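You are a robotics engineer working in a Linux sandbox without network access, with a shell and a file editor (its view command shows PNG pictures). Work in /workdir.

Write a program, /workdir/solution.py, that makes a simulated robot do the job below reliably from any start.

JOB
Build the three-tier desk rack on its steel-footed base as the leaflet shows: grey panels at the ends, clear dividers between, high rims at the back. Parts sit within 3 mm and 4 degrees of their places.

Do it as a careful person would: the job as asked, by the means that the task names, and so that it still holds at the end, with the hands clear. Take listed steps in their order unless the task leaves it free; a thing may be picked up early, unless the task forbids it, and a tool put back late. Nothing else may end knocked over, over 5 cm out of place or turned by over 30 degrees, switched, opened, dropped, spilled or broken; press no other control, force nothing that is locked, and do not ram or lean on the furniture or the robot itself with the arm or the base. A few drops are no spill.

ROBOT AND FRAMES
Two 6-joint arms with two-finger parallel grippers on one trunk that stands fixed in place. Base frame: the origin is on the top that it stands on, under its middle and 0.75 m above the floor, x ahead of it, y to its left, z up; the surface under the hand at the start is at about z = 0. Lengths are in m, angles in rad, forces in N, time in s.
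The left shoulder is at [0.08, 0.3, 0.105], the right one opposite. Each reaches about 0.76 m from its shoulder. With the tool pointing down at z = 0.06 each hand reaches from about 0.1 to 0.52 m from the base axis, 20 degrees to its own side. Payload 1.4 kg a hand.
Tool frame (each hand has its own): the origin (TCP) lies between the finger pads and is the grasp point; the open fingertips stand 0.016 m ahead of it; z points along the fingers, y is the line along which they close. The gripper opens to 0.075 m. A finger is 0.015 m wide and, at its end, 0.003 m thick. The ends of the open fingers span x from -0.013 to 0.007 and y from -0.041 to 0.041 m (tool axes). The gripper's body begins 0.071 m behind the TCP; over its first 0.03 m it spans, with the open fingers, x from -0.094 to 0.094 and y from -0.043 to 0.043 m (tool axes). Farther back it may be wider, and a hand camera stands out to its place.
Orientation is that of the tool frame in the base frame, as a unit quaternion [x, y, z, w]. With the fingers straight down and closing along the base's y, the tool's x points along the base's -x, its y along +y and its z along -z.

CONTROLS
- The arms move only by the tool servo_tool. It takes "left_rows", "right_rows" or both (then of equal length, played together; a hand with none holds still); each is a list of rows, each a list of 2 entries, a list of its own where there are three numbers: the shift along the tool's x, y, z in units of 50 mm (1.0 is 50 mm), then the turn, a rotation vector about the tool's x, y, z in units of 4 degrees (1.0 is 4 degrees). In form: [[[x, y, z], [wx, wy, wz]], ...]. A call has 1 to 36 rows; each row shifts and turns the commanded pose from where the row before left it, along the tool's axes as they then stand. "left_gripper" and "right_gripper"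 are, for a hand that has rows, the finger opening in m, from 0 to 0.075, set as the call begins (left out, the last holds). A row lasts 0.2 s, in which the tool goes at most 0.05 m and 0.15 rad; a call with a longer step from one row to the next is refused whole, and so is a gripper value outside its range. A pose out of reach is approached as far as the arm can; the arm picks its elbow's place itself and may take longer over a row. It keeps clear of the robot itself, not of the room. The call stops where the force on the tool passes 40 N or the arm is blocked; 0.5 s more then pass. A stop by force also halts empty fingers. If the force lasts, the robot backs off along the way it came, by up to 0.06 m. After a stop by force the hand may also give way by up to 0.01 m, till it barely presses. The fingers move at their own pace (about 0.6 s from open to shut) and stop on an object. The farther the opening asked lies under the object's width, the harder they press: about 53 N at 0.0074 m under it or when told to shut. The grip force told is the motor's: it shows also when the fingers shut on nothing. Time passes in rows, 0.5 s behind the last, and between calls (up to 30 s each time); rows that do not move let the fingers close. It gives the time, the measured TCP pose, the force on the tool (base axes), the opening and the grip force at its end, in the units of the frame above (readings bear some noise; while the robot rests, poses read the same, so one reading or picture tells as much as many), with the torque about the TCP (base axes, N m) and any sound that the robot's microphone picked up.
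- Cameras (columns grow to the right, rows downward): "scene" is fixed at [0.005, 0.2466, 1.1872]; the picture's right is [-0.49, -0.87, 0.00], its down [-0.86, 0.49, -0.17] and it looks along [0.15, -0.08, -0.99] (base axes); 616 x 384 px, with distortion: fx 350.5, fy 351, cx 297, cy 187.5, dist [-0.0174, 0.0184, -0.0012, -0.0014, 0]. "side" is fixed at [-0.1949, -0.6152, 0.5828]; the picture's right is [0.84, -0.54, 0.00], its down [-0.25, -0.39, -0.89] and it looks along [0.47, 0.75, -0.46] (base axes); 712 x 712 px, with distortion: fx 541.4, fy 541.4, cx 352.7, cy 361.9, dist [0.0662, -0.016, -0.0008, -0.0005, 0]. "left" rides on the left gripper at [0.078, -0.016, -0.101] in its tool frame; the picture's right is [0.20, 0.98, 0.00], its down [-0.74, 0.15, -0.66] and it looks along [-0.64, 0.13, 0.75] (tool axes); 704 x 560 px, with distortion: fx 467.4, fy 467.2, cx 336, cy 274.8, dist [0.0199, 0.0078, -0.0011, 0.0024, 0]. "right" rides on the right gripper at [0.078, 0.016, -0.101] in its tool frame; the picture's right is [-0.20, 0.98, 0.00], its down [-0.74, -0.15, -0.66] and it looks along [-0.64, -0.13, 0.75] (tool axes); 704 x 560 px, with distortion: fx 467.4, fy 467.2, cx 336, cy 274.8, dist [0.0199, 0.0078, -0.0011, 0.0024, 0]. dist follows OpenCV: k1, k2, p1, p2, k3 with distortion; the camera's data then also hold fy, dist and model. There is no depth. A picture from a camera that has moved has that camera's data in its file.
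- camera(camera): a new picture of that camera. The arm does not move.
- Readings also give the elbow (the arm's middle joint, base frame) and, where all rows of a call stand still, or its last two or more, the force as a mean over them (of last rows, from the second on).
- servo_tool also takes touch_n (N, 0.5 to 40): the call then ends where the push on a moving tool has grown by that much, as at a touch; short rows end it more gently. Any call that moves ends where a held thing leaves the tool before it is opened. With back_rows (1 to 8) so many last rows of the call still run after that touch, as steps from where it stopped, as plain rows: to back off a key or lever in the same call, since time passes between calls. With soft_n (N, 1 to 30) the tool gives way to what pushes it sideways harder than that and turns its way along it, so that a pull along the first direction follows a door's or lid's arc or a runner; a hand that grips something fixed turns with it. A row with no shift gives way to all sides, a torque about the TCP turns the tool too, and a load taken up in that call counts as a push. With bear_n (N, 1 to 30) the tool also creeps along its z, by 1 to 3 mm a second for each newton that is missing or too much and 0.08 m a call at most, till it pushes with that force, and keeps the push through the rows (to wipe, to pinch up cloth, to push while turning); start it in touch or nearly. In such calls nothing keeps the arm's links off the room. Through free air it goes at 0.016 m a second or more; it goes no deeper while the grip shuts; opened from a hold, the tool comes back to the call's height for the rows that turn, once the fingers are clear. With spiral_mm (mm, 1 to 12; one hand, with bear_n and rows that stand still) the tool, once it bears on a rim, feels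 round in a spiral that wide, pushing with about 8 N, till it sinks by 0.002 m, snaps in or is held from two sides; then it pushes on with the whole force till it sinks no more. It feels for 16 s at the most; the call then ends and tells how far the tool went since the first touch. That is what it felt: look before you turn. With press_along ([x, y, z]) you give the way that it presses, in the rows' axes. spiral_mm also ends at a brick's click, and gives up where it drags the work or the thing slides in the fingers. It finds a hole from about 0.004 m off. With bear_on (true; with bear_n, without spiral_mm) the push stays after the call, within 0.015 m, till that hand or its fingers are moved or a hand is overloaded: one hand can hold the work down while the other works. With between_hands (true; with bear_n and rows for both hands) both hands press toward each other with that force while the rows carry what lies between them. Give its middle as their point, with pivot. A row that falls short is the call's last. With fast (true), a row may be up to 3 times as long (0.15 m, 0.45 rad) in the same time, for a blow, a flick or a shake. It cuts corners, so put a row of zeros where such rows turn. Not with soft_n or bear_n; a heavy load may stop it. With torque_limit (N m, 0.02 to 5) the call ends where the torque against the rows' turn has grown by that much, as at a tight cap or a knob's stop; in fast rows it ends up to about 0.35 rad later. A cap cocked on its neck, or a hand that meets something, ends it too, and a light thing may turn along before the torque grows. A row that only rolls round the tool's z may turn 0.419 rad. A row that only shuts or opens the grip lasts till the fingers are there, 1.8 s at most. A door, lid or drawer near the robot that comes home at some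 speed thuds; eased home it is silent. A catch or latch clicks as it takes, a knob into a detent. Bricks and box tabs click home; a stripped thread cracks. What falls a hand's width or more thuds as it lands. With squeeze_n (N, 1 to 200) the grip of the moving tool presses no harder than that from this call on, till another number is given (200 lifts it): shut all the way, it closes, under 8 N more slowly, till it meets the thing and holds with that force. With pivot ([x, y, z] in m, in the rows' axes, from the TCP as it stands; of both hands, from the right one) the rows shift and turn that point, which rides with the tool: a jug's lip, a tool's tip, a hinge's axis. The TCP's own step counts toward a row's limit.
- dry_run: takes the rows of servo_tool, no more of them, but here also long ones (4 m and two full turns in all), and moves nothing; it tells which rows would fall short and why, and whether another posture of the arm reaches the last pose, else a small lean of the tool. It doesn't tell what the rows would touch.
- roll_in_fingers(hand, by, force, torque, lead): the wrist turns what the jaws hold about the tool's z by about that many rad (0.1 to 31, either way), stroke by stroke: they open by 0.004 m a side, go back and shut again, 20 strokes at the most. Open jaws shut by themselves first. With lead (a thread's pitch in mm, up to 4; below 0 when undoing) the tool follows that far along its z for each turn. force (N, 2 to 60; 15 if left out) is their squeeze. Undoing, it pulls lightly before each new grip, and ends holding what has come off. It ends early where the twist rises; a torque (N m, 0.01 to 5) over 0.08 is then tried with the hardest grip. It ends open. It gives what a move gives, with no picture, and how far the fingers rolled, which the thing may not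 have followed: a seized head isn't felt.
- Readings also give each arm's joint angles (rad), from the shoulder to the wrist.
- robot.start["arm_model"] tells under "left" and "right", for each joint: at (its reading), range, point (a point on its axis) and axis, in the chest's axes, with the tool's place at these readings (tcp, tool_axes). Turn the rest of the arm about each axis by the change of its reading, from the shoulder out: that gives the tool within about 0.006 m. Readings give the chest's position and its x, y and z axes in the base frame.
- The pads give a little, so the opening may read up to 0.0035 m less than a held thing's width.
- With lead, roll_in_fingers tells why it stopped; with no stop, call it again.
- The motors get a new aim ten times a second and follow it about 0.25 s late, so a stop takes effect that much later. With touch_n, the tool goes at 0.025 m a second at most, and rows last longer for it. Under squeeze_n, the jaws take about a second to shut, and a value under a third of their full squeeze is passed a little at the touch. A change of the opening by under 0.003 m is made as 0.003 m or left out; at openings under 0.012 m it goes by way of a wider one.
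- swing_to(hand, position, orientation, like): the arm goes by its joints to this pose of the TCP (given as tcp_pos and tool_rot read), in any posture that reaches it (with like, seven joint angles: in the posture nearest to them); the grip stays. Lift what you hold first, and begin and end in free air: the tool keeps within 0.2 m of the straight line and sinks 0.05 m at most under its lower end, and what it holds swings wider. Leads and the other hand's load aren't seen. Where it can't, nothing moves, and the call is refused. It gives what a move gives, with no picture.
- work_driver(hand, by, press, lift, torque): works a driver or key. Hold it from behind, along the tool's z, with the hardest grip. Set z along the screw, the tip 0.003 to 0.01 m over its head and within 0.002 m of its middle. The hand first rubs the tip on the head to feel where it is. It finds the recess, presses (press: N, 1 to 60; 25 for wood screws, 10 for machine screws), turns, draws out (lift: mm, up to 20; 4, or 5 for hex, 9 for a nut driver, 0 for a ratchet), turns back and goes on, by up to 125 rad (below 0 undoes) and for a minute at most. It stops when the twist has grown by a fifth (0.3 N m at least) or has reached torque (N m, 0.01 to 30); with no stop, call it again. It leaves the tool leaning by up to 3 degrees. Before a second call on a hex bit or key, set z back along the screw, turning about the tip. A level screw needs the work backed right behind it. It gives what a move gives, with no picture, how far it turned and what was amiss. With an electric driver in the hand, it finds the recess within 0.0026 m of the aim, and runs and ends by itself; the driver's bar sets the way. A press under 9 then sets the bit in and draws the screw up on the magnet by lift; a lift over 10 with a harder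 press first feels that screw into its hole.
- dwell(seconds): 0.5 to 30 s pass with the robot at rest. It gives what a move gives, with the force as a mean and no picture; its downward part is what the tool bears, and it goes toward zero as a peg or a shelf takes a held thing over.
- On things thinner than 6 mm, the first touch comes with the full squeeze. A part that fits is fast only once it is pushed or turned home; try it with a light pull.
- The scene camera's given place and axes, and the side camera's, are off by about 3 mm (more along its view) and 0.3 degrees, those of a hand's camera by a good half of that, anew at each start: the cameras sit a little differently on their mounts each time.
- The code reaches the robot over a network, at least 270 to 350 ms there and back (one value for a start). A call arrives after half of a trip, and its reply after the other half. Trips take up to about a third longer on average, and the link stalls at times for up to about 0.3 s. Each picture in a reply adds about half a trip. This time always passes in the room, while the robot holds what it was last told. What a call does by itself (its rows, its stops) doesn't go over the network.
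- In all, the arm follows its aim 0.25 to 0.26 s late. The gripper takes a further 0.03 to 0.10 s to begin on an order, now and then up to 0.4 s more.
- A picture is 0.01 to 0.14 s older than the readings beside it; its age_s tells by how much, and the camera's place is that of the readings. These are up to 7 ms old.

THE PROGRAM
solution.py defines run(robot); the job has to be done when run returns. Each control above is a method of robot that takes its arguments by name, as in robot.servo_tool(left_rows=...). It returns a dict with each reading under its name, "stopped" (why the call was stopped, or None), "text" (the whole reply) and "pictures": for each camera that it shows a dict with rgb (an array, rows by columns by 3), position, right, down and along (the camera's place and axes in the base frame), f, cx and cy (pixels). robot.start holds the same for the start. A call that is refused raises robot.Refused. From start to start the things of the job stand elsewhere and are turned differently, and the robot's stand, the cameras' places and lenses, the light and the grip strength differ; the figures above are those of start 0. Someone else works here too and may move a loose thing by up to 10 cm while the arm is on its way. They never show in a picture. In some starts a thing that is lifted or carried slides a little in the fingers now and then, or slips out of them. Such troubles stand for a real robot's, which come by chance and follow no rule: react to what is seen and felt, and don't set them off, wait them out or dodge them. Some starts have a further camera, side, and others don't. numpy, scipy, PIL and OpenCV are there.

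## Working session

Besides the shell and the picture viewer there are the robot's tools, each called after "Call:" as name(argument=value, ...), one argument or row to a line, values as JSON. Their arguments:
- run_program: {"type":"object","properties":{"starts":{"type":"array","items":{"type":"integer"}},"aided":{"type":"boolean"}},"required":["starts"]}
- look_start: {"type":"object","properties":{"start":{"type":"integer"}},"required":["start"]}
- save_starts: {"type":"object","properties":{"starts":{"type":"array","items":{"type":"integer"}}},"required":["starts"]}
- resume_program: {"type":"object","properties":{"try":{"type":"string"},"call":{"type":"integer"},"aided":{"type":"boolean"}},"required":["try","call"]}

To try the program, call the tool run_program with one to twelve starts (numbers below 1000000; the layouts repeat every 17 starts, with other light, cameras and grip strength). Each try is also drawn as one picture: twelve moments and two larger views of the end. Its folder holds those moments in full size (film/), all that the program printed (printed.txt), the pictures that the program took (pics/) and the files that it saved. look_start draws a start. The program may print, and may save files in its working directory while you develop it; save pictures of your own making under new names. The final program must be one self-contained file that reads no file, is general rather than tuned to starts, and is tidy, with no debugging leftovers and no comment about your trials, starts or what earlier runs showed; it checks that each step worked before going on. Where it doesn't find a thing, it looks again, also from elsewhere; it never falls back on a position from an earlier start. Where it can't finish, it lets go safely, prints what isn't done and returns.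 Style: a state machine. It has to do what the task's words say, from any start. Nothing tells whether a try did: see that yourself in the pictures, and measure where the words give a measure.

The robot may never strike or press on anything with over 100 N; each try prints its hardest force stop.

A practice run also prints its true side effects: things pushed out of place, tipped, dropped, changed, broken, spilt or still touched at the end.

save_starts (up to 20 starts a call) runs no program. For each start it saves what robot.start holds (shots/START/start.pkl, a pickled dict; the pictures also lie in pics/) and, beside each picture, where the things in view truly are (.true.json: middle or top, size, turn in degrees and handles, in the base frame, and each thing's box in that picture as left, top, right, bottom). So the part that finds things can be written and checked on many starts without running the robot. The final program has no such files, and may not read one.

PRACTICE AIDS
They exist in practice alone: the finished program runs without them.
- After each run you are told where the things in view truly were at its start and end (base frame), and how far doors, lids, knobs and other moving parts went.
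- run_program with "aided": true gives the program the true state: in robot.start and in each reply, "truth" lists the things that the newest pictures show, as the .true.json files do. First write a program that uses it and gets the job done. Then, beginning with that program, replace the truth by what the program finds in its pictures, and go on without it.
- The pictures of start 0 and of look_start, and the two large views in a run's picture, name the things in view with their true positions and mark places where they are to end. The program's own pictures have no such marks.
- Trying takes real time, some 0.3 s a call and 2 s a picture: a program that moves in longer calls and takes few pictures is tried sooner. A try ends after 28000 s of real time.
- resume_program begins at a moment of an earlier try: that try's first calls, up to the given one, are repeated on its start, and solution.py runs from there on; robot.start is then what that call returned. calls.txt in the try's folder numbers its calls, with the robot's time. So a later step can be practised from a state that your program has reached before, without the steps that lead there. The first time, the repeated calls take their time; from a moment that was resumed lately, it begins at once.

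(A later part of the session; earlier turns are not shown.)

```bash
cd /workdir; cat src/e_arm.py src/f_route.py
```

```text
# ---------------------------------------------------------------- moving one arm

WIDE_OPEN = 0.075
STIFFNESS = np.array([80, 80, 80, 20, 10, 10])
PLAY = np.array([5.5, 3, 3, 4.5, 9, 7.5]) / 1000
JITTER = np.array([1, 1.5, 1.5, 2, 2, 2]) / 1000
BACKLASH = np.array([0.28, 0, 0, 0, 0.1, 0.05]) * DEG
LINK_MASSES = [(1, 1.2, (0, 0, 0.13)), (2, 1.0, (-0.04, 0, 0.12)), (3, 0.45, (0.02, 0, -0.04)),
               (4, 0.4, (0, 0, -0.02)), (6, 0.6, (-0.035, 0, -0.085))]
WEIGHTS = {PANEL: (0.06, (0, 0, 0)), SHELF: (0.2, (0, 0.005, 0.02)), BASE: (0.65, (0, 0, 0))}
OFFSET_SIGMA = np.array([2, 2, 3, 3, 3, 3]) * DEG
SAG_SIGMA = np.array([0.01, 0.1, 0.2, 1, 1, 1]) * DEG
SLACK_SIGMA = np.array([0.2, 0.2, 0.2, 0.3, 0.3, 0.3]) * DEG
TYPICAL_JOINTS = np.array([(pan, *rest, 0, 0) for pan in (-0.7, 0.7)
                           for rest in ((0.1, 2, 1.1), (0.9, 1.2, 1))])
JOINT_COST = np.array([1.5, 1.5, 1.2, 0.8, 0.8, 0.6])
JOINT_SETS = np.array(list(itertools.product((0.0, 1.0), repeat=6)))


def weight_torques(root, joints, masses):
    poses, torque = link_poses(root, joints), np.zeros(6)
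    for link, mass, centre in masses:
        point = carry(poses[link], [centre])[0]
        for j in range(min(link + 1, 6)):
            moment = np.cross(point - poses[j][:3, 3], -9.8 * mass * Z)
            torque[j] += moment @ poses[j][:3, :3] @ AXES[j]
    return torque


class Friction:
    """Learns how far each joint's aim has to lead: a bias, and a share of the usual play."""

    def __init__(self):
        self.state = np.tile([0.0, 1.0], (6, 1))
        self.covariance = np.tile(np.diag([0.003, 0.3]) ** 2, (6, 1, 1))

    def lead(self, play):
        return self.state[:, 0] + self.state[:, 1] * play

    def forget(self, drift):
        self.covariance[:, 0, 0] += drift ** 2
        self.covariance[:, 1, 1] += 0.04 ** 2

    def learn(self, play, lead, known):
        rates = np.c_[np.ones(6), play] * known[:, None]
        spread = np.einsum("jab,jb->ja", self.covariance, rates)
        gain = spread / ((spread * rates).sum(1) + JITTER ** 2)[:, None]
        self.state += gain * np.clip(lead - self.lead(play), -0.01, 0.01)[:, None]
        self.state = np.clip(self.state, [-0.04, 0.3], [0.04, 2.5])
        self.covariance -= gain[:, :, None] * spread[:, None]


class Arm:
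    """One arm. Its true joint angles are the read ones plus an offset, a sag under weight, a
    backlash and a slack that changes as it moves; the read ones trail the aim by some play."""

    def __init__(self, world, side):
        self.world, self.side, self.nominal, start = world, side, ROOTS[side], world.robot.start
        self.foot = Thing(world, "foot", None, self.nominal, sigmas(6, 1))
        self.slot, self.errors = world.enlist(self, 24), np.r_[np.zeros(12), BACKLASH, np.zeros(6)]
        world.reset(self.slot, np.r_[OFFSET_SIGMA, SAG_SIGMA, 0.45 * BACKLASH, SLACK_SIGMA])
        self.friction, self.load, self.shunned = Friction(), None, np.full((1, 6), 9.0)
        self.way, self.flank = np.zeros((2, 6))
        for self.read in TYPICAL_JOINTS:
            world.narrow((adjoint(frame(-self.where()[:3, 3])) @ self.sensitivity())[:3], 0.025)
        tool = frame(start[f"{side}_tcp_pos"],
                     Rotation.from_quat(start[f"{side}_tool_rot"]).as_rotvec())
        self.lens = Picture(side, start["pictures"][side])
        self.mount = inv(tool) @ self.lens.given_pose
        self.read = solve_joints(self.nominal, tool)
        self.width, self.opening = start[f"{side}_width"], WIDE_OPEN
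        self.aim, self.adrift = self.read.copy(), True

    @property
    def other(self):
        return next(arm for arm in self.world.arms.values() if arm is not self)

    def payload(self):
        if self.load is None:
            return []
        mass, centre = WEIGHTS[self.load.shape]
        return [(6, mass, carry(self.load.pose, [centre])[0])]

    def torques(self, joints):
        return weight_torques(self.nominal, joints, LINK_MASSES + self.payload())

    def droop(self, joints):
        return weight_torques(self.nominal, joints, self.payload()) / STIFFNESS

    def play(self, joints):
        return PLAY + 0.18 * abs(self.torques(joints)) / STIFFNESS

    def error_terms(self, joints, flank):
        return np.c_[np.eye(6), np.diag(self.torques(joints)), np.diag(flank), np.eye(6)]

    def joints(self):
        return self.read + self.error_terms(self.read, self.flank) @ self.errors

    def tool(self, joints):
        return tool_pose(self.foot.pose, joints)

    def solve(self, tool):
        return solve_joints(self.foot.pose, tool)

    def as_read(self, joints):
        return joints - (self.joints() - self.read)

    def leeway(self, joints):
        """How far true joint angles are from the nearest limit."""
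        read = self.as_read(joints)
        return np.minimum(read - USEFUL_LOW, HIGH - read).min(-1)

    def shun(self, joints):
        """Notes a posture that has given trouble."""
        self.shunned = np.r_[self.shunned, [joints]]

    def from_shunned(self, joints):
        return norm((joints[..., None, :] - self.shunned) * JOINT_COST, axis=-1).min(-1)

    def where(self):
        return self.tool(self.joints())

    def sensitivity(self):
        rates = self.foot.sensitivity()
        rates[:, self.slot] = (joint_twists(self.foot.pose, self.joints())
                               @ self.error_terms(self.read, self.flank))
        return rates

    def nudge(self, change):
        self.errors += change
        self.errors[12:18] = np.maximum(self.errors[12:18], 0)

    def balls(self, joints, opening=None, as_read=False):
        """Balls that stand for the arm: where it truly is, or where the robot takes it to be."""
        hand = hand_balls(self.mount, self.width if opening is None else opening)
        poses = (link_poses(self.nominal, self.as_read(joints)) if as_read else
                 link_poses(self.foot.pose, joints))
        return np.concatenate([place_balls(*pair) for pair in zip(poses, LINK_BALLS + [hand])], -2)

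    def moved_to(self, read):
        """Takes a new reading; the farther the arm went, the less is known of its slack."""
        step = read - self.read
        kept = np.exp(-np.minimum(abs(step), 0.02) * 10 - norm(step) * 2)
        slack, covariance = slice(self.slot.stop - 6, self.slot.stop), self.world.covariance
        covariance[slack, :] *= kept[:, None]
        covariance[:, slack] *= kept
        covariance[slack, slack] += np.diag((1 - kept ** 2) * SLACK_SIGMA ** 2)
        self.errors[-6:] *= kept
        self.flank = np.clip(self.flank - step / np.maximum(self.errors[12:18], 0.001), -1, 1)
        self.read = read

    def take(self, reply, passed=()):
        angles = np.array(reply[f"{self.side}_joint angles"])[[0, 1, 3, 4, 5, 6]]
        self.width = reply[f"{self.side}_width"]
        stopped = reply["stopped"] or "out of reach" in reply["text"]
        for read in () if stopped else passed:
            self.moved_to(read)
        self.moved_to((angles - [0, 0, 0, 0, np.pi / 2, 0]) * READ_SIGN[self.side])
        if stopped:
            self.aim, self.way, self.adrift = self.read.copy(), np.zeros(6), True
        if self.load and not self.pinches():
            raise Trouble(f"the {self.load.name} has left the fingers")
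        if stopped:
            self.shun(self.joints())
            raise Trouble(f"the {self.side} arm stopped: {reply['stopped'] or 'out of reach'}")

    def pinches(self):
        return 0.003 < self.width < 0.009

    def anchor(self):
        """Makes the robot's commanded pose known again."""
        pose = tool_pose(self.nominal, self.aim)
        try:
            reply = self.world.robot.swing_to(
                hand=self.side, position=pose[:3, 3].tolist(),
                orientation=Rotation.from_matrix(pose[:3, :3]).as_quat().tolist())
        except self.world.robot.Refused:
            return
        self.adrift = False
        self.take(reply)

    def send(self, aims, rest=1, passed=()):
        """Plays joint aims as rows of the tool, and some still rows after them."""
        rows, last = [], tool_pose(self.nominal, self.aim)
        if self.adrift:
            self.anchor()
        for aim in aims:
            aim = np.clip(aim, LOW + 0.012, HIGH - 0.012)
            step = twist(inv(last) @ tool_pose(self.nominal, aim))
            count = int(max(norm(step[:3]) / 0.045, norm(step[3:]) / 0.14)) + 1
            for pose in tool_pose(self.nominal, np.linspace(self.aim, aim, count + 1)[1:]):
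                step, last = twist(inv(last) @ pose), pose
                rows.append([(step[:3] / 0.05).tolist(), (step[3:] / (4 * DEG)).tolist()])
            self.aim = aim
        rows += [[[0, 0, 0], [0, 0, 0]]] * rest
        for i in range(0, len(rows), 36):
            reply = self.world.robot.servo_tool(**{f"{self.side}_rows": rows[i:i + 36],
                                                   f"{self.side}_gripper": self.opening})
            self.take(reply, passed if i + 36 >= len(rows) else ())

    def follow(self, path, rest=1, free=True):
        """Moves through true joint angles, taking up the play wherever a joint turns back.
        `free` tells that nothing is touched, so that the friction can be learnt."""
        aims, reads, before, last, flank = [], [], self.read, self.joints(), self.flank
        lead, driven, offset = self.aim - before + self.droop(last), np.zeros(6, bool), last - before
        for joints in path:
            moves = abs(joints - last) > 0.0008
            self.way = np.where(moves, np.sign(joints - last), self.way)
            last, flank = np.where(moves, joints, last), np.where(moves, -self.way, flank)
            lead = np.where(moves, self.friction.lead(self.way * self.play(joints)), lead)
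            reads.append(last - self.error_terms(last - offset, flank) @ self.errors)
            aims.append(reads[-1] + lead - self.droop(joints))
            driven |= moves
        self.send(aims, rest, reads[:-3] if norm(reads[-1] - before) > 0.1 else ())
        self.friction.forget(0.0004 + 0.003 * min(norm(self.read - before), 1))
        if free:
            stuck = abs(self.read - before) < 0.0005
            lead = self.aim - self.read + self.droop(last) + 0.0015 * self.way * stuck
            self.friction.learn(self.way * self.play(last), lead, driven)

    def relax(self):
        """Stops pushing and bearing."""
        self.way = np.zeros(6)
        self.send([self.read + self.friction.lead(0) - self.droop(self.read)])

    def line(self, goal, step):
        """Joint angles along the straight way from where the tool is to a pose."""
        start = self.where()
        change = twist(inv(start) @ goal)
        count = int(max(norm(change[:3]), 0.25 * norm(change[3:])) / step) + 1
        shares = np.r_[np.arange(1, count), count - 0.25, count] / count
        path = self.solve(start @ untwist(np.outer(shares, change)))
        if not self.leeway(path).min() > -0.1:
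            raise Trouble(f"the {self.side} arm cannot reach")
        return path

    def thrifty(self, goal, pivot, tolerance):
        """Joint angles that come near a pose most surely: each joint that has to move, and more
        so one that has to turn back, adds an error of its own. The tolerance is that of a
        pivot in the tool's frame."""
        now, wanted = self.joints(), self.solve(goal)
        rates = adjoint(inv(goal @ pivot)) @ joint_twists(self.foot.pose, wanted)
        rates = np.r_[rates / tolerance[:, None], np.eye(6) / 0.04]
        steps = np.linalg.pinv(rates * JOINT_SETS[:, None]) @ rates @ (wanted - now) * JOINT_SETS
        jitter = JOINT_SETS * (JITTER + (steps * self.way <= 0) * (0.5 * JITTER + 0.25 * BACKLASH))
        cost = (norm((wanted - now - steps) @ rates.T, axis=1) ** 2
                + jitter ** 2 @ (rates ** 2).sum(0))
        return now + steps[cost.argmin()]

    def glide(self, goal, pivot, tolerance, step=0.01, rest=1, free=True):
        """Goes straight to a pose, with as few joints as will do."""
        now, end = self.joints(), self.thrifty(goal, pivot, tolerance)
        if abs(end - now).max() > 0.0008:
            self.follow(np.where(end == now, now, self.line(self.tool(end), step)), rest, free)

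    def settle(self, goal, pivot, tolerance, tries=3):
        """Glides to a pose, and corrects till the readings agree or tell of an obstacle."""
        for _ in range(tries):
            self.glide(goal, pivot, tolerance)
            miss = twist(inv(goal @ pivot) @ self.where() @ pivot)
            if (abs(miss) < tolerance).all() or norm(miss[:3]) > 0.009:
                break

    def press(self, goal, force):
        """Goes straight to a pose; then each joint adds its share of a downward force through
        the middle of the load, so that the load is pressed on without being tipped."""
        path = self.line(goal, 0.003)
        torques = weight_torques(self.nominal, path[-1], [(6, force / 9.8, self.load.pose[:3, 3])])
        self.follow(np.r_[path, path[-1] + np.outer([0.3, 0.6, 1], torques / STIFFNESS)], 2, free=False)

    def set_fingers(self, opening, rows=3):
        self.opening = opening
        self.send([], rows)


# ---------------------------------------------------------------- keeping clear

MARGIN = 0.025
HOVER = {PANEL: 0.046, SHELF: 0.032, BASE: 0.032}
TRAY_BALLS = np.vstack([balls((-0.14, y, z), (0.14, y, z), 0.013, 14) for y, z in
                        ((-0.041, 0.013), (0, 0.013), (0.041, 0.013), (0.041, 0.037))])
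LOAD_BALLS = {
    PANEL: np.vstack([balls((0, -0.042, z), (0, 0.042, z), 0.005, 7) for z in (-0.045, 0, 0.045)]
                     + [balls((0, y, -0.03), (0, y, 0.03), 0.005, 5) for y in (-0.042, 0.042)]),
    SHELF: TRAY_BALLS,
    BASE: TRAY_BALLS * [1.03, 1.1, 1.2, 1] - [0, 0, 0.01, 0],
}
FOOT_PLATES = np.array([[(0.02, y - 0.105, 0), (0.1, y + 0.105, 0.008)] for y in (-0.3, 0.3)])
FOOT_GUARDS = FOOT_PLATES + [(0, -0.005, 0), (0, 0.005, 0.062)]
LOOKOUT = np.array([0, -0.6, 1.65, 1.35, -0.2, 1.7])
MIRROR = {"left": np.ones(6), "right": np.array([-1, 1, 1, 1, -1, -1])}


def ball_gaps(first, second):
    """Least gap between two sets of balls."""
    first, gap = np.float32(first), np.inf
    for ball in np.moveaxis(np.float32(second), -2, 0)[..., None, :]:
        apart = first[..., :3] - ball[..., :3]
        apart = np.sqrt(np.einsum("...i,...i", apart, apart)) - first[..., 3] - ball[..., 3]
        gap = np.minimum(gap, apart.min(-1))
    return gap


def box_gaps(spheres, solids):
    """Least gap between each set of balls and solids, given as (boxes, pose)."""
    gap = np.ones(spheres.shape[:-2])
    centres, radii = np.float32(spheres[..., :3]), np.float32(spheres[..., 3])
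    for boxes, pose in solids:
        local = carry(np.float32(inv(pose)), centres)
        for low, high in np.float32(boxes):
            out = np.maximum(np.maximum(low - local, local - high), 0)
            gap = np.minimum(gap, (np.sqrt(np.einsum("...i,...i", out, out)) - radii).min(-1))
    return gap


def heights(spheres):
    """Least gap between each set of balls and the table."""
    return (spheres[..., 2] - spheres[..., 3]).min(-1)


def table_points(world):
    """Points that surely lie over the table: the arms' feet and the corners of the things."""
    corners = [carry(thing.where(), thing.corners()) for thing in world.things]
    return np.vstack(corners + [FOOT_PLATES.reshape(-1, 3) * [1, 0.85, 1]])[:, :2]


def surroundings(world, without=()):
    """Solids to keep clear of: the things, the arms' feet, and walls round the work area."""
    across = table_points(world)[:, 1]
    walls = np.array([[(0.7, -2, -1), (2, 2, 2)], [(-2, max(0.66, across.max() + 0.15), -1), (2, 2, 2)],
                      [(-2, -2, -1), (2, min(-0.66, across.min() - 0.15), 2)]])
    return [(np.r_[walls, FOOT_PLATES], np.eye(4))] + [
        (thing.shape.boxes + 0.008 * (thing.shape is LEAFLET) * np.array([[-1], [1]]), thing.where())
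        for thing in world.things if thing not in without]


def own_gaps(spheres):
    """Least gap from an arm's hand to its upper arm, and from the arm to the robot's pole."""
    return np.minimum(ball_gaps(spheres[..., BALLS_TO_WRIST:, :], spheres[..., :BALLS_TO_ELBOW, :]),
                      ball_gaps(spheres[..., BALLS_TO_ELBOW - 1:, :], POLE_BALLS))


def room_by_readings(arm, joints, opening):
    """The robot keeps clear of itself by its own readings: the gap as it sees it."""
    spheres = arm.balls(joints, opening, as_read=True)
    feet = box_gaps(spheres[..., BALLS_TO_WRIST:, :], [(FOOT_GUARDS, np.eye(4))])
    return np.minimum(own_gaps(spheres), feet) - 0.004


def clearance(arm, joints, solids, opening, load=None, others=None):
    """Least gap from an arm and its load, (shape, pose in the hand), to anything else."""
    spheres = arm.balls(joints, opening)
    if load:
        held = place_balls(arm.tool(joints) @ load[1], LOAD_BALLS[load[0]])
        spheres = np.concatenate([spheres, held], -2)
    free = spheres[..., BALLS_TO_SHOULDER:, :]
    gaps = [box_gaps(free, solids), heights(free), own_gaps(spheres),
            room_by_readings(arm, joints, opening)]
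    return np.min(gaps if others is None else gaps + [ball_gaps(free, others)], 0)


def coarse_balls(arm, joints):
    spheres = arm.balls(joints)
    held = [place_balls(arm.tool(joints) @ arm.load.pose, LOAD_BALLS[arm.load.shape][::2])
            ] if arm.load else []
    return np.vstack([spheres[:BALLS_TO_HAND], spheres[BALLS_TO_HAND::2]] + held) + [0, 0, 0, 0.012]


def present_clearance(arm):
    """A function that gives an arm's clearance among things as they stand now."""
    solids, others = surroundings(arm.world, [arm.load]), coarse_balls(arm.other, arm.other.joints())
    load, opening = arm.load and (arm.load.shape, arm.load.pose), max(arm.width, arm.opening)
    return lambda joints: np.minimum(clearance(arm, joints, solids, opening, load, others),
                                     0.1 * arm.from_shunned(joints))


def stopovers(arm, start, goal, rise, tilt, count=400):
    """Random joint angles near the way between two postures, up to so much higher."""
    rng = arm.world.rng
    share = np.clip(rng.uniform(-0.5, 1.5, (count, 1)), 0, 1)
    joints = start + (goal - start) * share
    if tilt > 0.5:
        joints += rng.normal(0, tilt / 2, (count, 6)) * rng.random((count, 1))
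    tools = arm.tool(joints)
    size = rng.random((count, 1)) ** 2 * (0.3 + rise * 3)
    turn = size * rng.normal(0, [tilt, tilt, 1], (count, 3))
    shift = size * rng.normal(0, [0.16, 0.16, 0], (count, 3)) + rise * rng.random((count, 1)) * Z
    moved = frame(turn=turn) @ tools
    moved[:, :3, 3] = tools[:, :3, 3] + shift
    return arm.solve(moved)


def route(arm, start, goal, gaps, low=False):
    """Corners of a clear way through joint space, from a roadmap that is checked as needed."""
    ends = np.array([start, goal])
    end_gaps, end_points = gaps(ends), arm.tool(ends)[:, :3, 3]

    def clear(joints, margin):
        away = norm(arm.tool(joints)[:, None, :3, 3] - end_points, axis=-1)
        return gaps(joints) > np.minimum(margin, (end_gaps - 0.003 + 0.15 * away).min(1))

    def passable(i, j):
        count = int(norm((nodes[i] - nodes[j]) * JOINT_COST) / 0.04) + 3
        return clear(np.linspace(nodes[i], nodes[j], count), margin).all()

    stages = [(0.12, 0.4, MARGIN), (0.2, 0.8, MARGIN), (0.2, 0.8, 0.6 * MARGIN)]
    for rise, tilt, margin in [(0.01, 0, 0.012), (0.06, 0.1, 0.015)] * low + stages:
        nodes = ends
        if passable(0, 1):
            return ends
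        nodes = stopovers(arm, start, goal, rise, tilt)
        nodes = nodes[arm.leeway(nodes) > 0.04]
        nodes = np.vstack([ends, nodes[clear(nodes, margin + 0.002)][:130]])
        cost = norm((nodes[:, None] - nodes) * JOINT_COST, axis=-1) ** 1.3 + 0.15
        cost[0, 1] = cost[1, 0] = 0
        checked = set()
        for _ in range(120):
            total, before = dijkstra(cost, indices=0, return_predecessors=True)
            if np.isinf(total[1]):
                break
            chain = [1]
            while chain[0] != 0:
                chain.insert(0, before[chain[0]])
            for i, j in zip(chain, chain[1:]):
                if (i, j) not in checked and not passable(i, j):
                    cost[i, j] = cost[j, i] = 0
                    break
                checked.add((i, j))
            else:
                i = 0
                while i < len(chain) - 2:
                    if passable(chain[i], chain[i + 2]):
                        del chain[i + 1]
                    else:
                        i += 1
                return nodes[chain]
    return None


def lookout(arm, pan):
    """A raised posture; the pan counts outward."""
    return (LOOKOUT + [pan, 0, 0, 0, 0, 0]) * MIRROR[arm.side]


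def go(arm, goal):
    """Moves an arm to true joint angles if there is a clear way, and tells whether there was."""
    low = arm.load is not None and arm.load.shape is BASE
    corners, path = route(arm, arm.joints(), goal, present_clearance(arm), low), []
    if corners is None:
        return False
    for a, b in zip(corners, corners[1:]):
        count = int(abs((b - a) * JOINT_COST).max() / (0.08 if arm.load else 0.14)) + 2
        share = np.arange(1, count + 1)[:, None] / count
        path += list(a + (b - a) * (share - 0.13 * np.sin(2 * np.pi * share)))
    if norm(goal - arm.joints()) > 0.005:
        arm.follow(path, rest=2)
    return True


def go_lookout(arm, pan):
    goal = lookout(arm, pan)
    return present_clearance(arm)(goal[None])[0] > MARGIN and go(arm, goal)


def retire(arm):
    """Raises an arm well clear of the things."""
    return any(go_lookout(arm, pan) for pan in (0.3, 0.9, -0.2))


def make_room(arm, goal):
    """Raises the other arm aside, clear of where an arm is and where it is going."""
    taken = np.vstack([coarse_balls(arm, joints) for joints in np.linspace(arm.joints(), goal, 5)])

    def room(pan):
        return min(ball_gaps(coarse_balls(arm.other, lookout(arm.other, pan)), taken), 0.06)

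    pans = sorted((0.3, 0.7, 1.1, 1.5, -0.2), key=room, reverse=True)
    return arm.other.load is None and any(go_lookout(arm.other, pan) for pan in pans)


def travel(arm, goal):
    """Moves an arm to true joint angles; the other arm yields if it has to."""
    gap = ball_gaps(coarse_balls(arm, goal), coarse_balls(arm.other, arm.other.joints()))
    if not (gap > 0.04 and go(arm, goal) or make_room(arm, goal) and go(arm, goal)):
        arm.shun(goal)
        raise Trouble(f"no clear way for the {arm.side} arm")


def hover(arm, tool, shape):
    """Joint angles over a pose of the tool, as high as the arm gets with ease."""
    joints = arm.solve(lift(tool, np.linspace(0.07, HOVER[shape], 5)))
    leeway, gaps = arm.leeway(joints), present_clearance(arm)(joints)
    if not leeway.max() > -0.1:
        raise Trouble(f"the {arm.side} arm cannot reach")
    return joints[(np.minimum(leeway, 0.15) + 5 * np.minimum(gaps, 0.02)).argmax()]


def rise(arm, shape):
    """Lifts the tool straight up, as far as it goes with ease."""
    ways = np.arange(0.07, 0.005, -0.006)
    joints = arm.solve(lift(arm.where(), ways))
    leeway = np.minimum(arm.leeway(joints), 20 * room_by_readings(arm, joints, arm.opening))
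    merit = np.minimum(leeway, np.where(ways < HOVER[shape], -0.06, 0.15))
    arm.follow(arm.line(lift(arm.where(), ways[merit.argmax()]), 0.006), free=False)


# ---------------------------------------------------------------- where to look from

def blur_of(world, picture, eye, thing):
    """How far off a thing's corners might still be after a picture from that pose."""
    outline = Outline(picture, *world.staging(eye, [thing]))
    jacobian = outline.jacobian()
    covariance = inv(jacobian.T * outline.weight @ jacobian / 4 + np.diag(sigmas(4, 3) ** -2.0))
    rates = [adjoint(frame(-corner))[:3] for corner in thing.corners()]
    return np.sqrt(np.mean([np.trace(rate @ covariance @ rate.T) for rate in rates]))


def viewpoint(arm, things, afresh, distance, count=40000):
    """Joint angles from which an arm's camera, about so far off, measures the things best; and
    their cost. `afresh` asks for another place than the present one."""
    world, rng = arm.world, arm.world.rng
    points = np.vstack([carry(thing.where(), thing.corners()) for thing in things])
    aside, away = rng.normal(0, [0.17, 0.3, 0], (count, 3)), rng.uniform(0.72 * distance, 0.65, count)
    eyes = (frame(points.mean(0)) @ about(Z, rng.uniform(-np.pi, np.pi, count))
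            @ about(X, -rng.uniform(95, 175, count) * DEG) @ about(Z, rng.normal(np.pi, 1.1, count))
            @ frame(-np.outer(away, Z)) @ frame(turn=aside - 0.22 * X))
    joints = arm.solve(eyes @ inv(arm.mount))
    lens, now = arm.lens, arm.joints()
    world.cover(lens, world.cameras[arm.side].where(), alone=True)
    good = np.flatnonzero(arm.leeway(joints) > 0.1)
    seen = carry(inv(eyes[good]), points)
    inside = (lens.lookup(lens.robot_depth, lens.project(seen)) > 0.15).mean(1)
    effort = norm((joints[good] - now) * JOINT_COST, axis=1)
    order = np.argsort((abs(away - distance) + 0.2 * norm(aside, axis=1))[good] - inside
                       + 0.04 * effort + afresh * (effort < 0.8))
    choices, gaps = now[None][afresh:], present_clearance(arm)
    for batch in np.array_split(joints[good[order]], 8):
        if len(choices) < 40 and len(batch):
            choices = np.r_[choices, batch[gaps(batch) > MARGIN + 0.01]]
    best = None, np.inf
    for choice in np.r_[choices[:8], choices[8::4][:14]]:
        eye = arm.tool(choice) @ arm.mount
        world.cover(lens, eye)
        cost = np.mean([blur_of(world, lens, eye, thing) for thing in things])
        cost *= 0.8 if (choice == now).all() else 1 + 0.06 * norm((choice - now) * JOINT_COST)
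        best = min(best, (choice, cost), key=lambda item: item[1])
    return best
```

```bash
cd /workdir; cat src/g_plan.py
```

```text
# ---------------------------------------------------------------- choosing grips and places

def pinches(point, turn, leans, back=0.0):
    """Grips on an upright plate, from either side, with the fingers leaning in its plane."""
    return np.array([frame(point, (turn + flip) * Z) @ frame(-back * np.sin(lean * DEG) * X, -lean * DEG * Y)
                     @ DOWN for lean in leans for flip in (0, np.pi)])


def lean_of(grips):
    return np.arccos(-grips[..., 2, 2])


PANEL_GRIPS = pinches((0, 0, 0.026), np.pi / 2, range(-20, 61, 10), 0.034)
RIM_GRIPS = pinches((0, 0.049, 0.0465), 0, (-20, -10, 0, 10, 20, 30, 36, 42))
END_GRIPS = np.concatenate([pinches((x, 0, 0.046), np.pi / 2, (0, 20, 40)) for x in (-0.1478, 0.1478)])
GRIPS = {PANEL: PANEL_GRIPS, SHELF: np.r_[RIM_GRIPS, END_GRIPS], BASE: RIM_GRIPS[:12]}
HANDICAPS = {shape: 0.03 * lean_of(grips) + np.minimum(2 * abs(grips[:, 0, 3]), 0.12)
             for shape, grips in GRIPS.items()}
RACK_OUTLINE = np.array([[(-0.15, -0.052, -0.3), (0.15, 0.052, 0.05)],
                         [(-0.128, -0.046, 0), (0.128, 0.046, 0.11)]])
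HALF_TURN = about(Z, np.pi)
OPENING = 0.028
AMPLE, ENOUGH = 0.3, 0.14


class Move:
    """One arm takes a thing by a grip and sets it at a place on a support (None: the table)."""

    def __init__(self, thing, arm, grip, place, support, quality):
        self.thing, self.arm, self.grip = thing, arm, grip
        self.place, self.support, self.quality = place, support, quality
        self.origin, self.troubled = (thing.pose, thing.parent), False

    def undone(self):
        return Move(self.thing, self.arm, self.grip, *self.origin, self.quality)

    def target(self):
        return self.support.where() @ self.place if self.support else self.place

    def misses(self):
        """How far the thing's corners are from their places, along its axes."""
        corners = self.thing.corners()
        return carry(inv(self.target()) @ self.thing.where(), corners) - corners

    def made(self):
        miss = twist(inv(self.target()) @ self.thing.where())
        return (norm(miss[:3]) < 0.003 and norm(miss[3:]) < 4 * DEG
                and self.misses()[:, 2].max() < 0.004)


def ease(arm, shape, poses, solids=None, trays=None):
    """For each pose of a part and each grip: the leeway of the joints at it and over it, and
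    with solids also the room for the arm, as a number on the same scale. `trays` are the
    poses of racks that are yet to be built under the part."""
    tools = poses[..., None, :, :] @ GRIPS[shape]
    joints, above = arm.solve(tools), arm.solve(lift(tools, HOVER[shape]))
    quality = np.minimum(np.minimum(arm.leeway(joints), arm.leeway(above)), AMPLE)
    if shape is SHELF:
        quality[..., len(RIM_GRIPS):] -= 9 * (poses[..., 2, 3:] > 0.05)
    near = quality > 0
    if solids is not None and near.any():
        gaps = np.minimum(clearance(arm, joints[near], solids, OPENING),
                          room_by_readings(arm, above[near], OPENING))
        if trays is not None:
            frames = np.broadcast_to(inv(trays)[..., None, :, :], tools.shape)[near]
            links = arm.balls(joints[near])[:, :BALLS_TO_HAND]
            links[..., :3] = carry(frames, links[..., :3])
            gaps = np.minimum(gaps, box_gaps(links, [(RACK_OUTLINE, np.eye(4))]) - 0.008)
        quality[near] = np.minimum(quality[near], 35 * (gaps - 0.001))
        quality -= 0.25 * np.exp(-(np.minimum(*arm.from_shunned(np.array([joints, above]))) / 0.3) ** 2)
    return np.maximum(quality, -1) - HANDICAPS[shape]


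def eases(world, shape, *arguments):
    """The same for both arms, along the last but one axis."""
    quality = np.stack([ease(arm, shape, *arguments) for arm in world.arms.values()], -2)
    if shape is PANEL:
        quality = np.maximum(quality[..., ::2], quality[..., 1::2]).repeat(2, -1)
    return quality


def best(quality):
    return quality.max((-1, -2))


def pick_eases(world, thing):
    return eases(world, thing.shape, thing.where(), surroundings(world, [thing]))


def move_for(world, thing, quality, place, support=None):
    """The move with the best of the arms and grips."""
    side, index = np.unravel_index(quality.argmax(), quality.shape)
    move = Move(thing, world.arms[SIDES[side]], GRIPS[thing.shape][index], place, support,
                quality.max())
    if thing.shape is PANEL:
        solids, flips = surroundings(world, [thing]), [np.eye(4), HALF_TURN]
        pair = slice(index // 2 * 2, index // 2 * 2 + 2)
        at_pick, at_place = ease(move.arm, PANEL, np.array([thing.where(), move.target()]), solids)[:, pair]
        move.grip = PANEL_GRIPS[pair][at_pick.argmax()]
        move.place = place @ flips[at_pick.argmax() ^ at_place.argmax()]
    return move


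def free_places(world, thing, count, gone=(), around=None):
    """Random poses for a tray on the table, clear of everything else; and their gaps."""
    rng, points = world.rng, table_points(world)
    if around is None:
        spots = np.c_[rng.uniform(points.min(0), points.max(0), (10 * count, 2)),
                      rng.uniform(-np.pi, np.pi, 10 * count)]
    else:
        spots = np.c_[around[:, :2, 3], heading(around)][rng.integers(len(around), size=3 * count)]
        spots += rng.normal(0, [0.012, 0.012, 0.1], spots.shape)
    height = np.full(len(spots), -thing.corners()[0, 2])
    poses = frame(np.c_[spots[:, :2], height], np.outer(spots[:, 2], Z)) if count else np.zeros((0, 4, 4))
    hull = ConvexHull(points).equations
    outside = carry(poses, thing.corners()[::2])[..., :2] @ hull[:, :2].T + hull[:, 2]
    poses = poses[outside.max((1, 2)) < 0.01]
    spheres = place_balls(poses, LOAD_BALLS[BASE][:42])
    trunks = np.vstack([POLE_BALLS[:1]] + [np.r_[root[:2, 3], 0.02, 0.05] for root in ROOTS.values()])
    gaps = np.minimum(box_gaps(spheres, surroundings(world, [thing, *gone])), ball_gaps(spheres, trunks))
    return poses[gaps > 0.016][:count], gaps[gaps > 0.016][:count]


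def apart(first, second):
    """For two stacks of poses: whether trays there would leave room between them."""
    spine = balls((-0.11, 0, 0), (0.11, 0, 0), 0.082, 4)
    return ball_gaps(place_balls(first, spine)[:, None], place_balls(second, spine)) > 0


def toil(thing, poses):
    """A small cost for taking a tray far, or turning it far."""
    now = thing.where()
    return (0.25 * norm(poses[:, :2, 3] - now[:2, 3], axis=1)
            + 0.015 * abs(wrap(heading(poses) - heading(now))))


def matching(quality, greys, ends):
    """Given quality[..., panel, seat]: the best worst case, and who goes where in it."""
    worst, pairs = np.full(quality.shape[:-2], AMPLE), []
    for kind in (True, False):
        panels, seats = np.flatnonzero(np.equal(greys, kind)), np.flatnonzero(np.equal(ends, kind))
        orders = np.array(list(itertools.permutations(panels, len(seats))), int)
        if len(seats):
            chosen = quality[..., orders, seats]
            merit = chosen.min(-1) + 0.01 * chosen.mean(-1)
            worst = np.minimum(worst, merit.max(-1))
            pairs += list(zip(np.moveaxis(orders[merit.argmax(-1)], -1, 0), seats))
    return worst, pairs


class Sites:
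    """Rates poses for the base by how well the arms would reach all parts of the rack."""

    def __init__(self, world, base, shelves, panels):
        self.world, self.base, self.greys = world, base, [panel.grey for panel in panels]
        self.panel_picks = np.array([pick_eases(world, panel) for panel in panels])
        self.base_pick, self.solids = pick_eases(world, base), surroundings(world, [base])
        self.supply = {}
        for (i, shelf), tier in itertools.product(enumerate(shelves), (0, 1)):
            gone = [base] + shelves * tier
            poses, _ = free_places(world, shelf, 600, gone)
            pick = pick_eases(world, shelf)
            there = eases(world, SHELF, poses, surroundings(world, gone + [shelf]))
            there = np.minimum(best(np.minimum(pick, there))[:, None, None], there)
            useful = np.unique(np.argsort(-there, 0)[:6])
            self.supply[i, tier] = pick, poses[useful], np.float32(there[useful])

    def rate(self, poses, solids):
        tiers = np.array([np.eye(4), NEXT_TIER, NEXT_TIER @ NEXT_TIER])
        seats = (tiers[:2, None] @ SEATS).reshape(6, 4, 4)
        trays = poses[:, None] @ tiers[:2]
        at_seats = eases(self.world, PANEL, poses[:, None] @ seats, solids, trays.repeat(3, 1))
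        at_tiers = eases(self.world, SHELF, trays @ NEXT_TIER, solids, trays)
        panels, _ = matching(best(np.minimum(self.panel_picks[:, None], at_seats[:, None])),
                             self.greys, [True, False, True] * 2)
        merit = {}
        for (i, tier), (pick, places, there) in self.supply.items():
            staged = np.where(apart(poses, places)[..., None, None], there, -9).max(1)
            merit[i, tier] = np.maximum(best(np.minimum(pick, at_tiers[:, tier])),
                                        best(np.minimum(staged, at_tiers[:, tier])) - 0.04)
        shelves = np.array([[merit[0, 0], merit[1, 1]], [merit[1, 0], merit[0, 1]]])
        steps = np.concatenate([shelves, np.array([[panels]] * 2)], 1)
        sight = np.max([norm(poses[:, :2, 3] - root[:2, 3], axis=1) for root in ROOTS.values()], 0)
        return (steps.min(1) + 0.8 * steps.mean(1)).max(0) - 0.4 * np.maximum(sight - 0.55, 0)

    def reach(self, poses, solids):
        return np.minimum(self.base_pick, eases(self.world, BASE, poses, solids))

    def rate_moved(self, poses, gaps, solids):
        return (self.rate(poses, solids) - toil(self.base, poses) - 2 * np.maximum(0.035 - gaps, 0)
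                - 2 * np.maximum(0.15 - best(self.reach(poses, solids)), 0))

    def move(self, least_gain):
        """The move to a better site, or None if the base stands well enough."""
        poses, gaps = free_places(self.world, self.base, 5000)
        for solids, keep, count in ((None, 200, 0), (self.solids, 14, 200), (self.solids, 4, 100),
                                    (self.solids, 1, 0)):
            merits = np.concatenate([self.rate_moved(poses[i:i + 50], gaps[i:i + 50], solids)
                                     for i in range(0, len(poses), 50)])
            order = np.argsort(-merits)
            cells = np.c_[poses[order, :2, 3] / 0.03, heading(poses[order]) / 0.25].round()
            leaders = order[np.sort(np.unique(cells, axis=0, return_index=True)[1])[:keep]]
            more, more_gaps = free_places(self.world, self.base, count, around=poses[leaders])
            poses, gaps = np.r_[poses[leaders], more], np.r_[gaps[leaders], more_gaps]
        if merits.max() < self.rate(self.base.where()[None], self.solids)[0] + least_gain:
            return None
        return move_for(self.world, self.base, self.reach(poses[0], self.solids), poses[0])


def next_panel(world, panels, tray, free_seats, more_tiers):
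    """The move for one of a tray's free seats that leaves good moves for all later ones."""
    seats = np.array([SEATS[i] for i in free_seats] + list(NEXT_TIER @ SEATS) * more_tiers)
    ends = [i != 1 for i in free_seats] + [True, False, True] * more_tiers
    picks = np.array([pick_eases(world, panel) for panel in panels])
    quality = np.minimum(picks[:, None], eases(world, PANEL, tray.where() @ seats, surroundings(world)))
    _, pairs = matching(best(quality), [panel.grey for panel in panels], ends)
    i, j = min((pair for pair in pairs if pair[1] < len(free_seats)),
               key=lambda pair: quality[pair].max())
    return move_for(world, panels[i], quality[i, j], seats[j], tray)


def next_shelf(world, shelves, tray):
    """The move that sets a shelf on the rack, or first somewhere better for taking it."""
    tiers = np.array([NEXT_TIER, NEXT_TIER @ NEXT_TIER])[:len(shelves)]
    at_tiers = eases(world, SHELF, tray.where() @ tiers, surroundings(world))
    picks = np.array([pick_eases(world, shelf) for shelf in shelves])
    direct = best(np.minimum(picks[:, None], at_tiers))
    good = min(ENOUGH, best(at_tiers[0]) - 0.03)
    merit = (direct[:, 0] > good) + direct[:, 0] + (direct[::-1, -1] > good) * (len(shelves) - 1)
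    i = merit.argmax()
    if direct[i, 0] > good:
        return move_for(world, shelves[i], np.minimum(picks[i], at_tiers[0]), NEXT_TIER, tray)
    poses, gaps = free_places(world, shelves[i], 4000)
    for solids in (None, surroundings(world, [shelves[i]])):
        there = eases(world, SHELF, poses, solids)
        first, second = np.minimum(picks[i], there), np.minimum(there, at_tiers[0])
        merit = (np.minimum(best(first), best(second)) - 0.4 * toil(shelves[i], poses)
                 - 3 * np.maximum(0.04 - gaps, 0))
        leaders = np.argsort(-merit)[:150]
        poses, gaps, first = poses[leaders], gaps[leaders], first[leaders]
    return move_for(world, shelves[i], first[0], poses[0])
```

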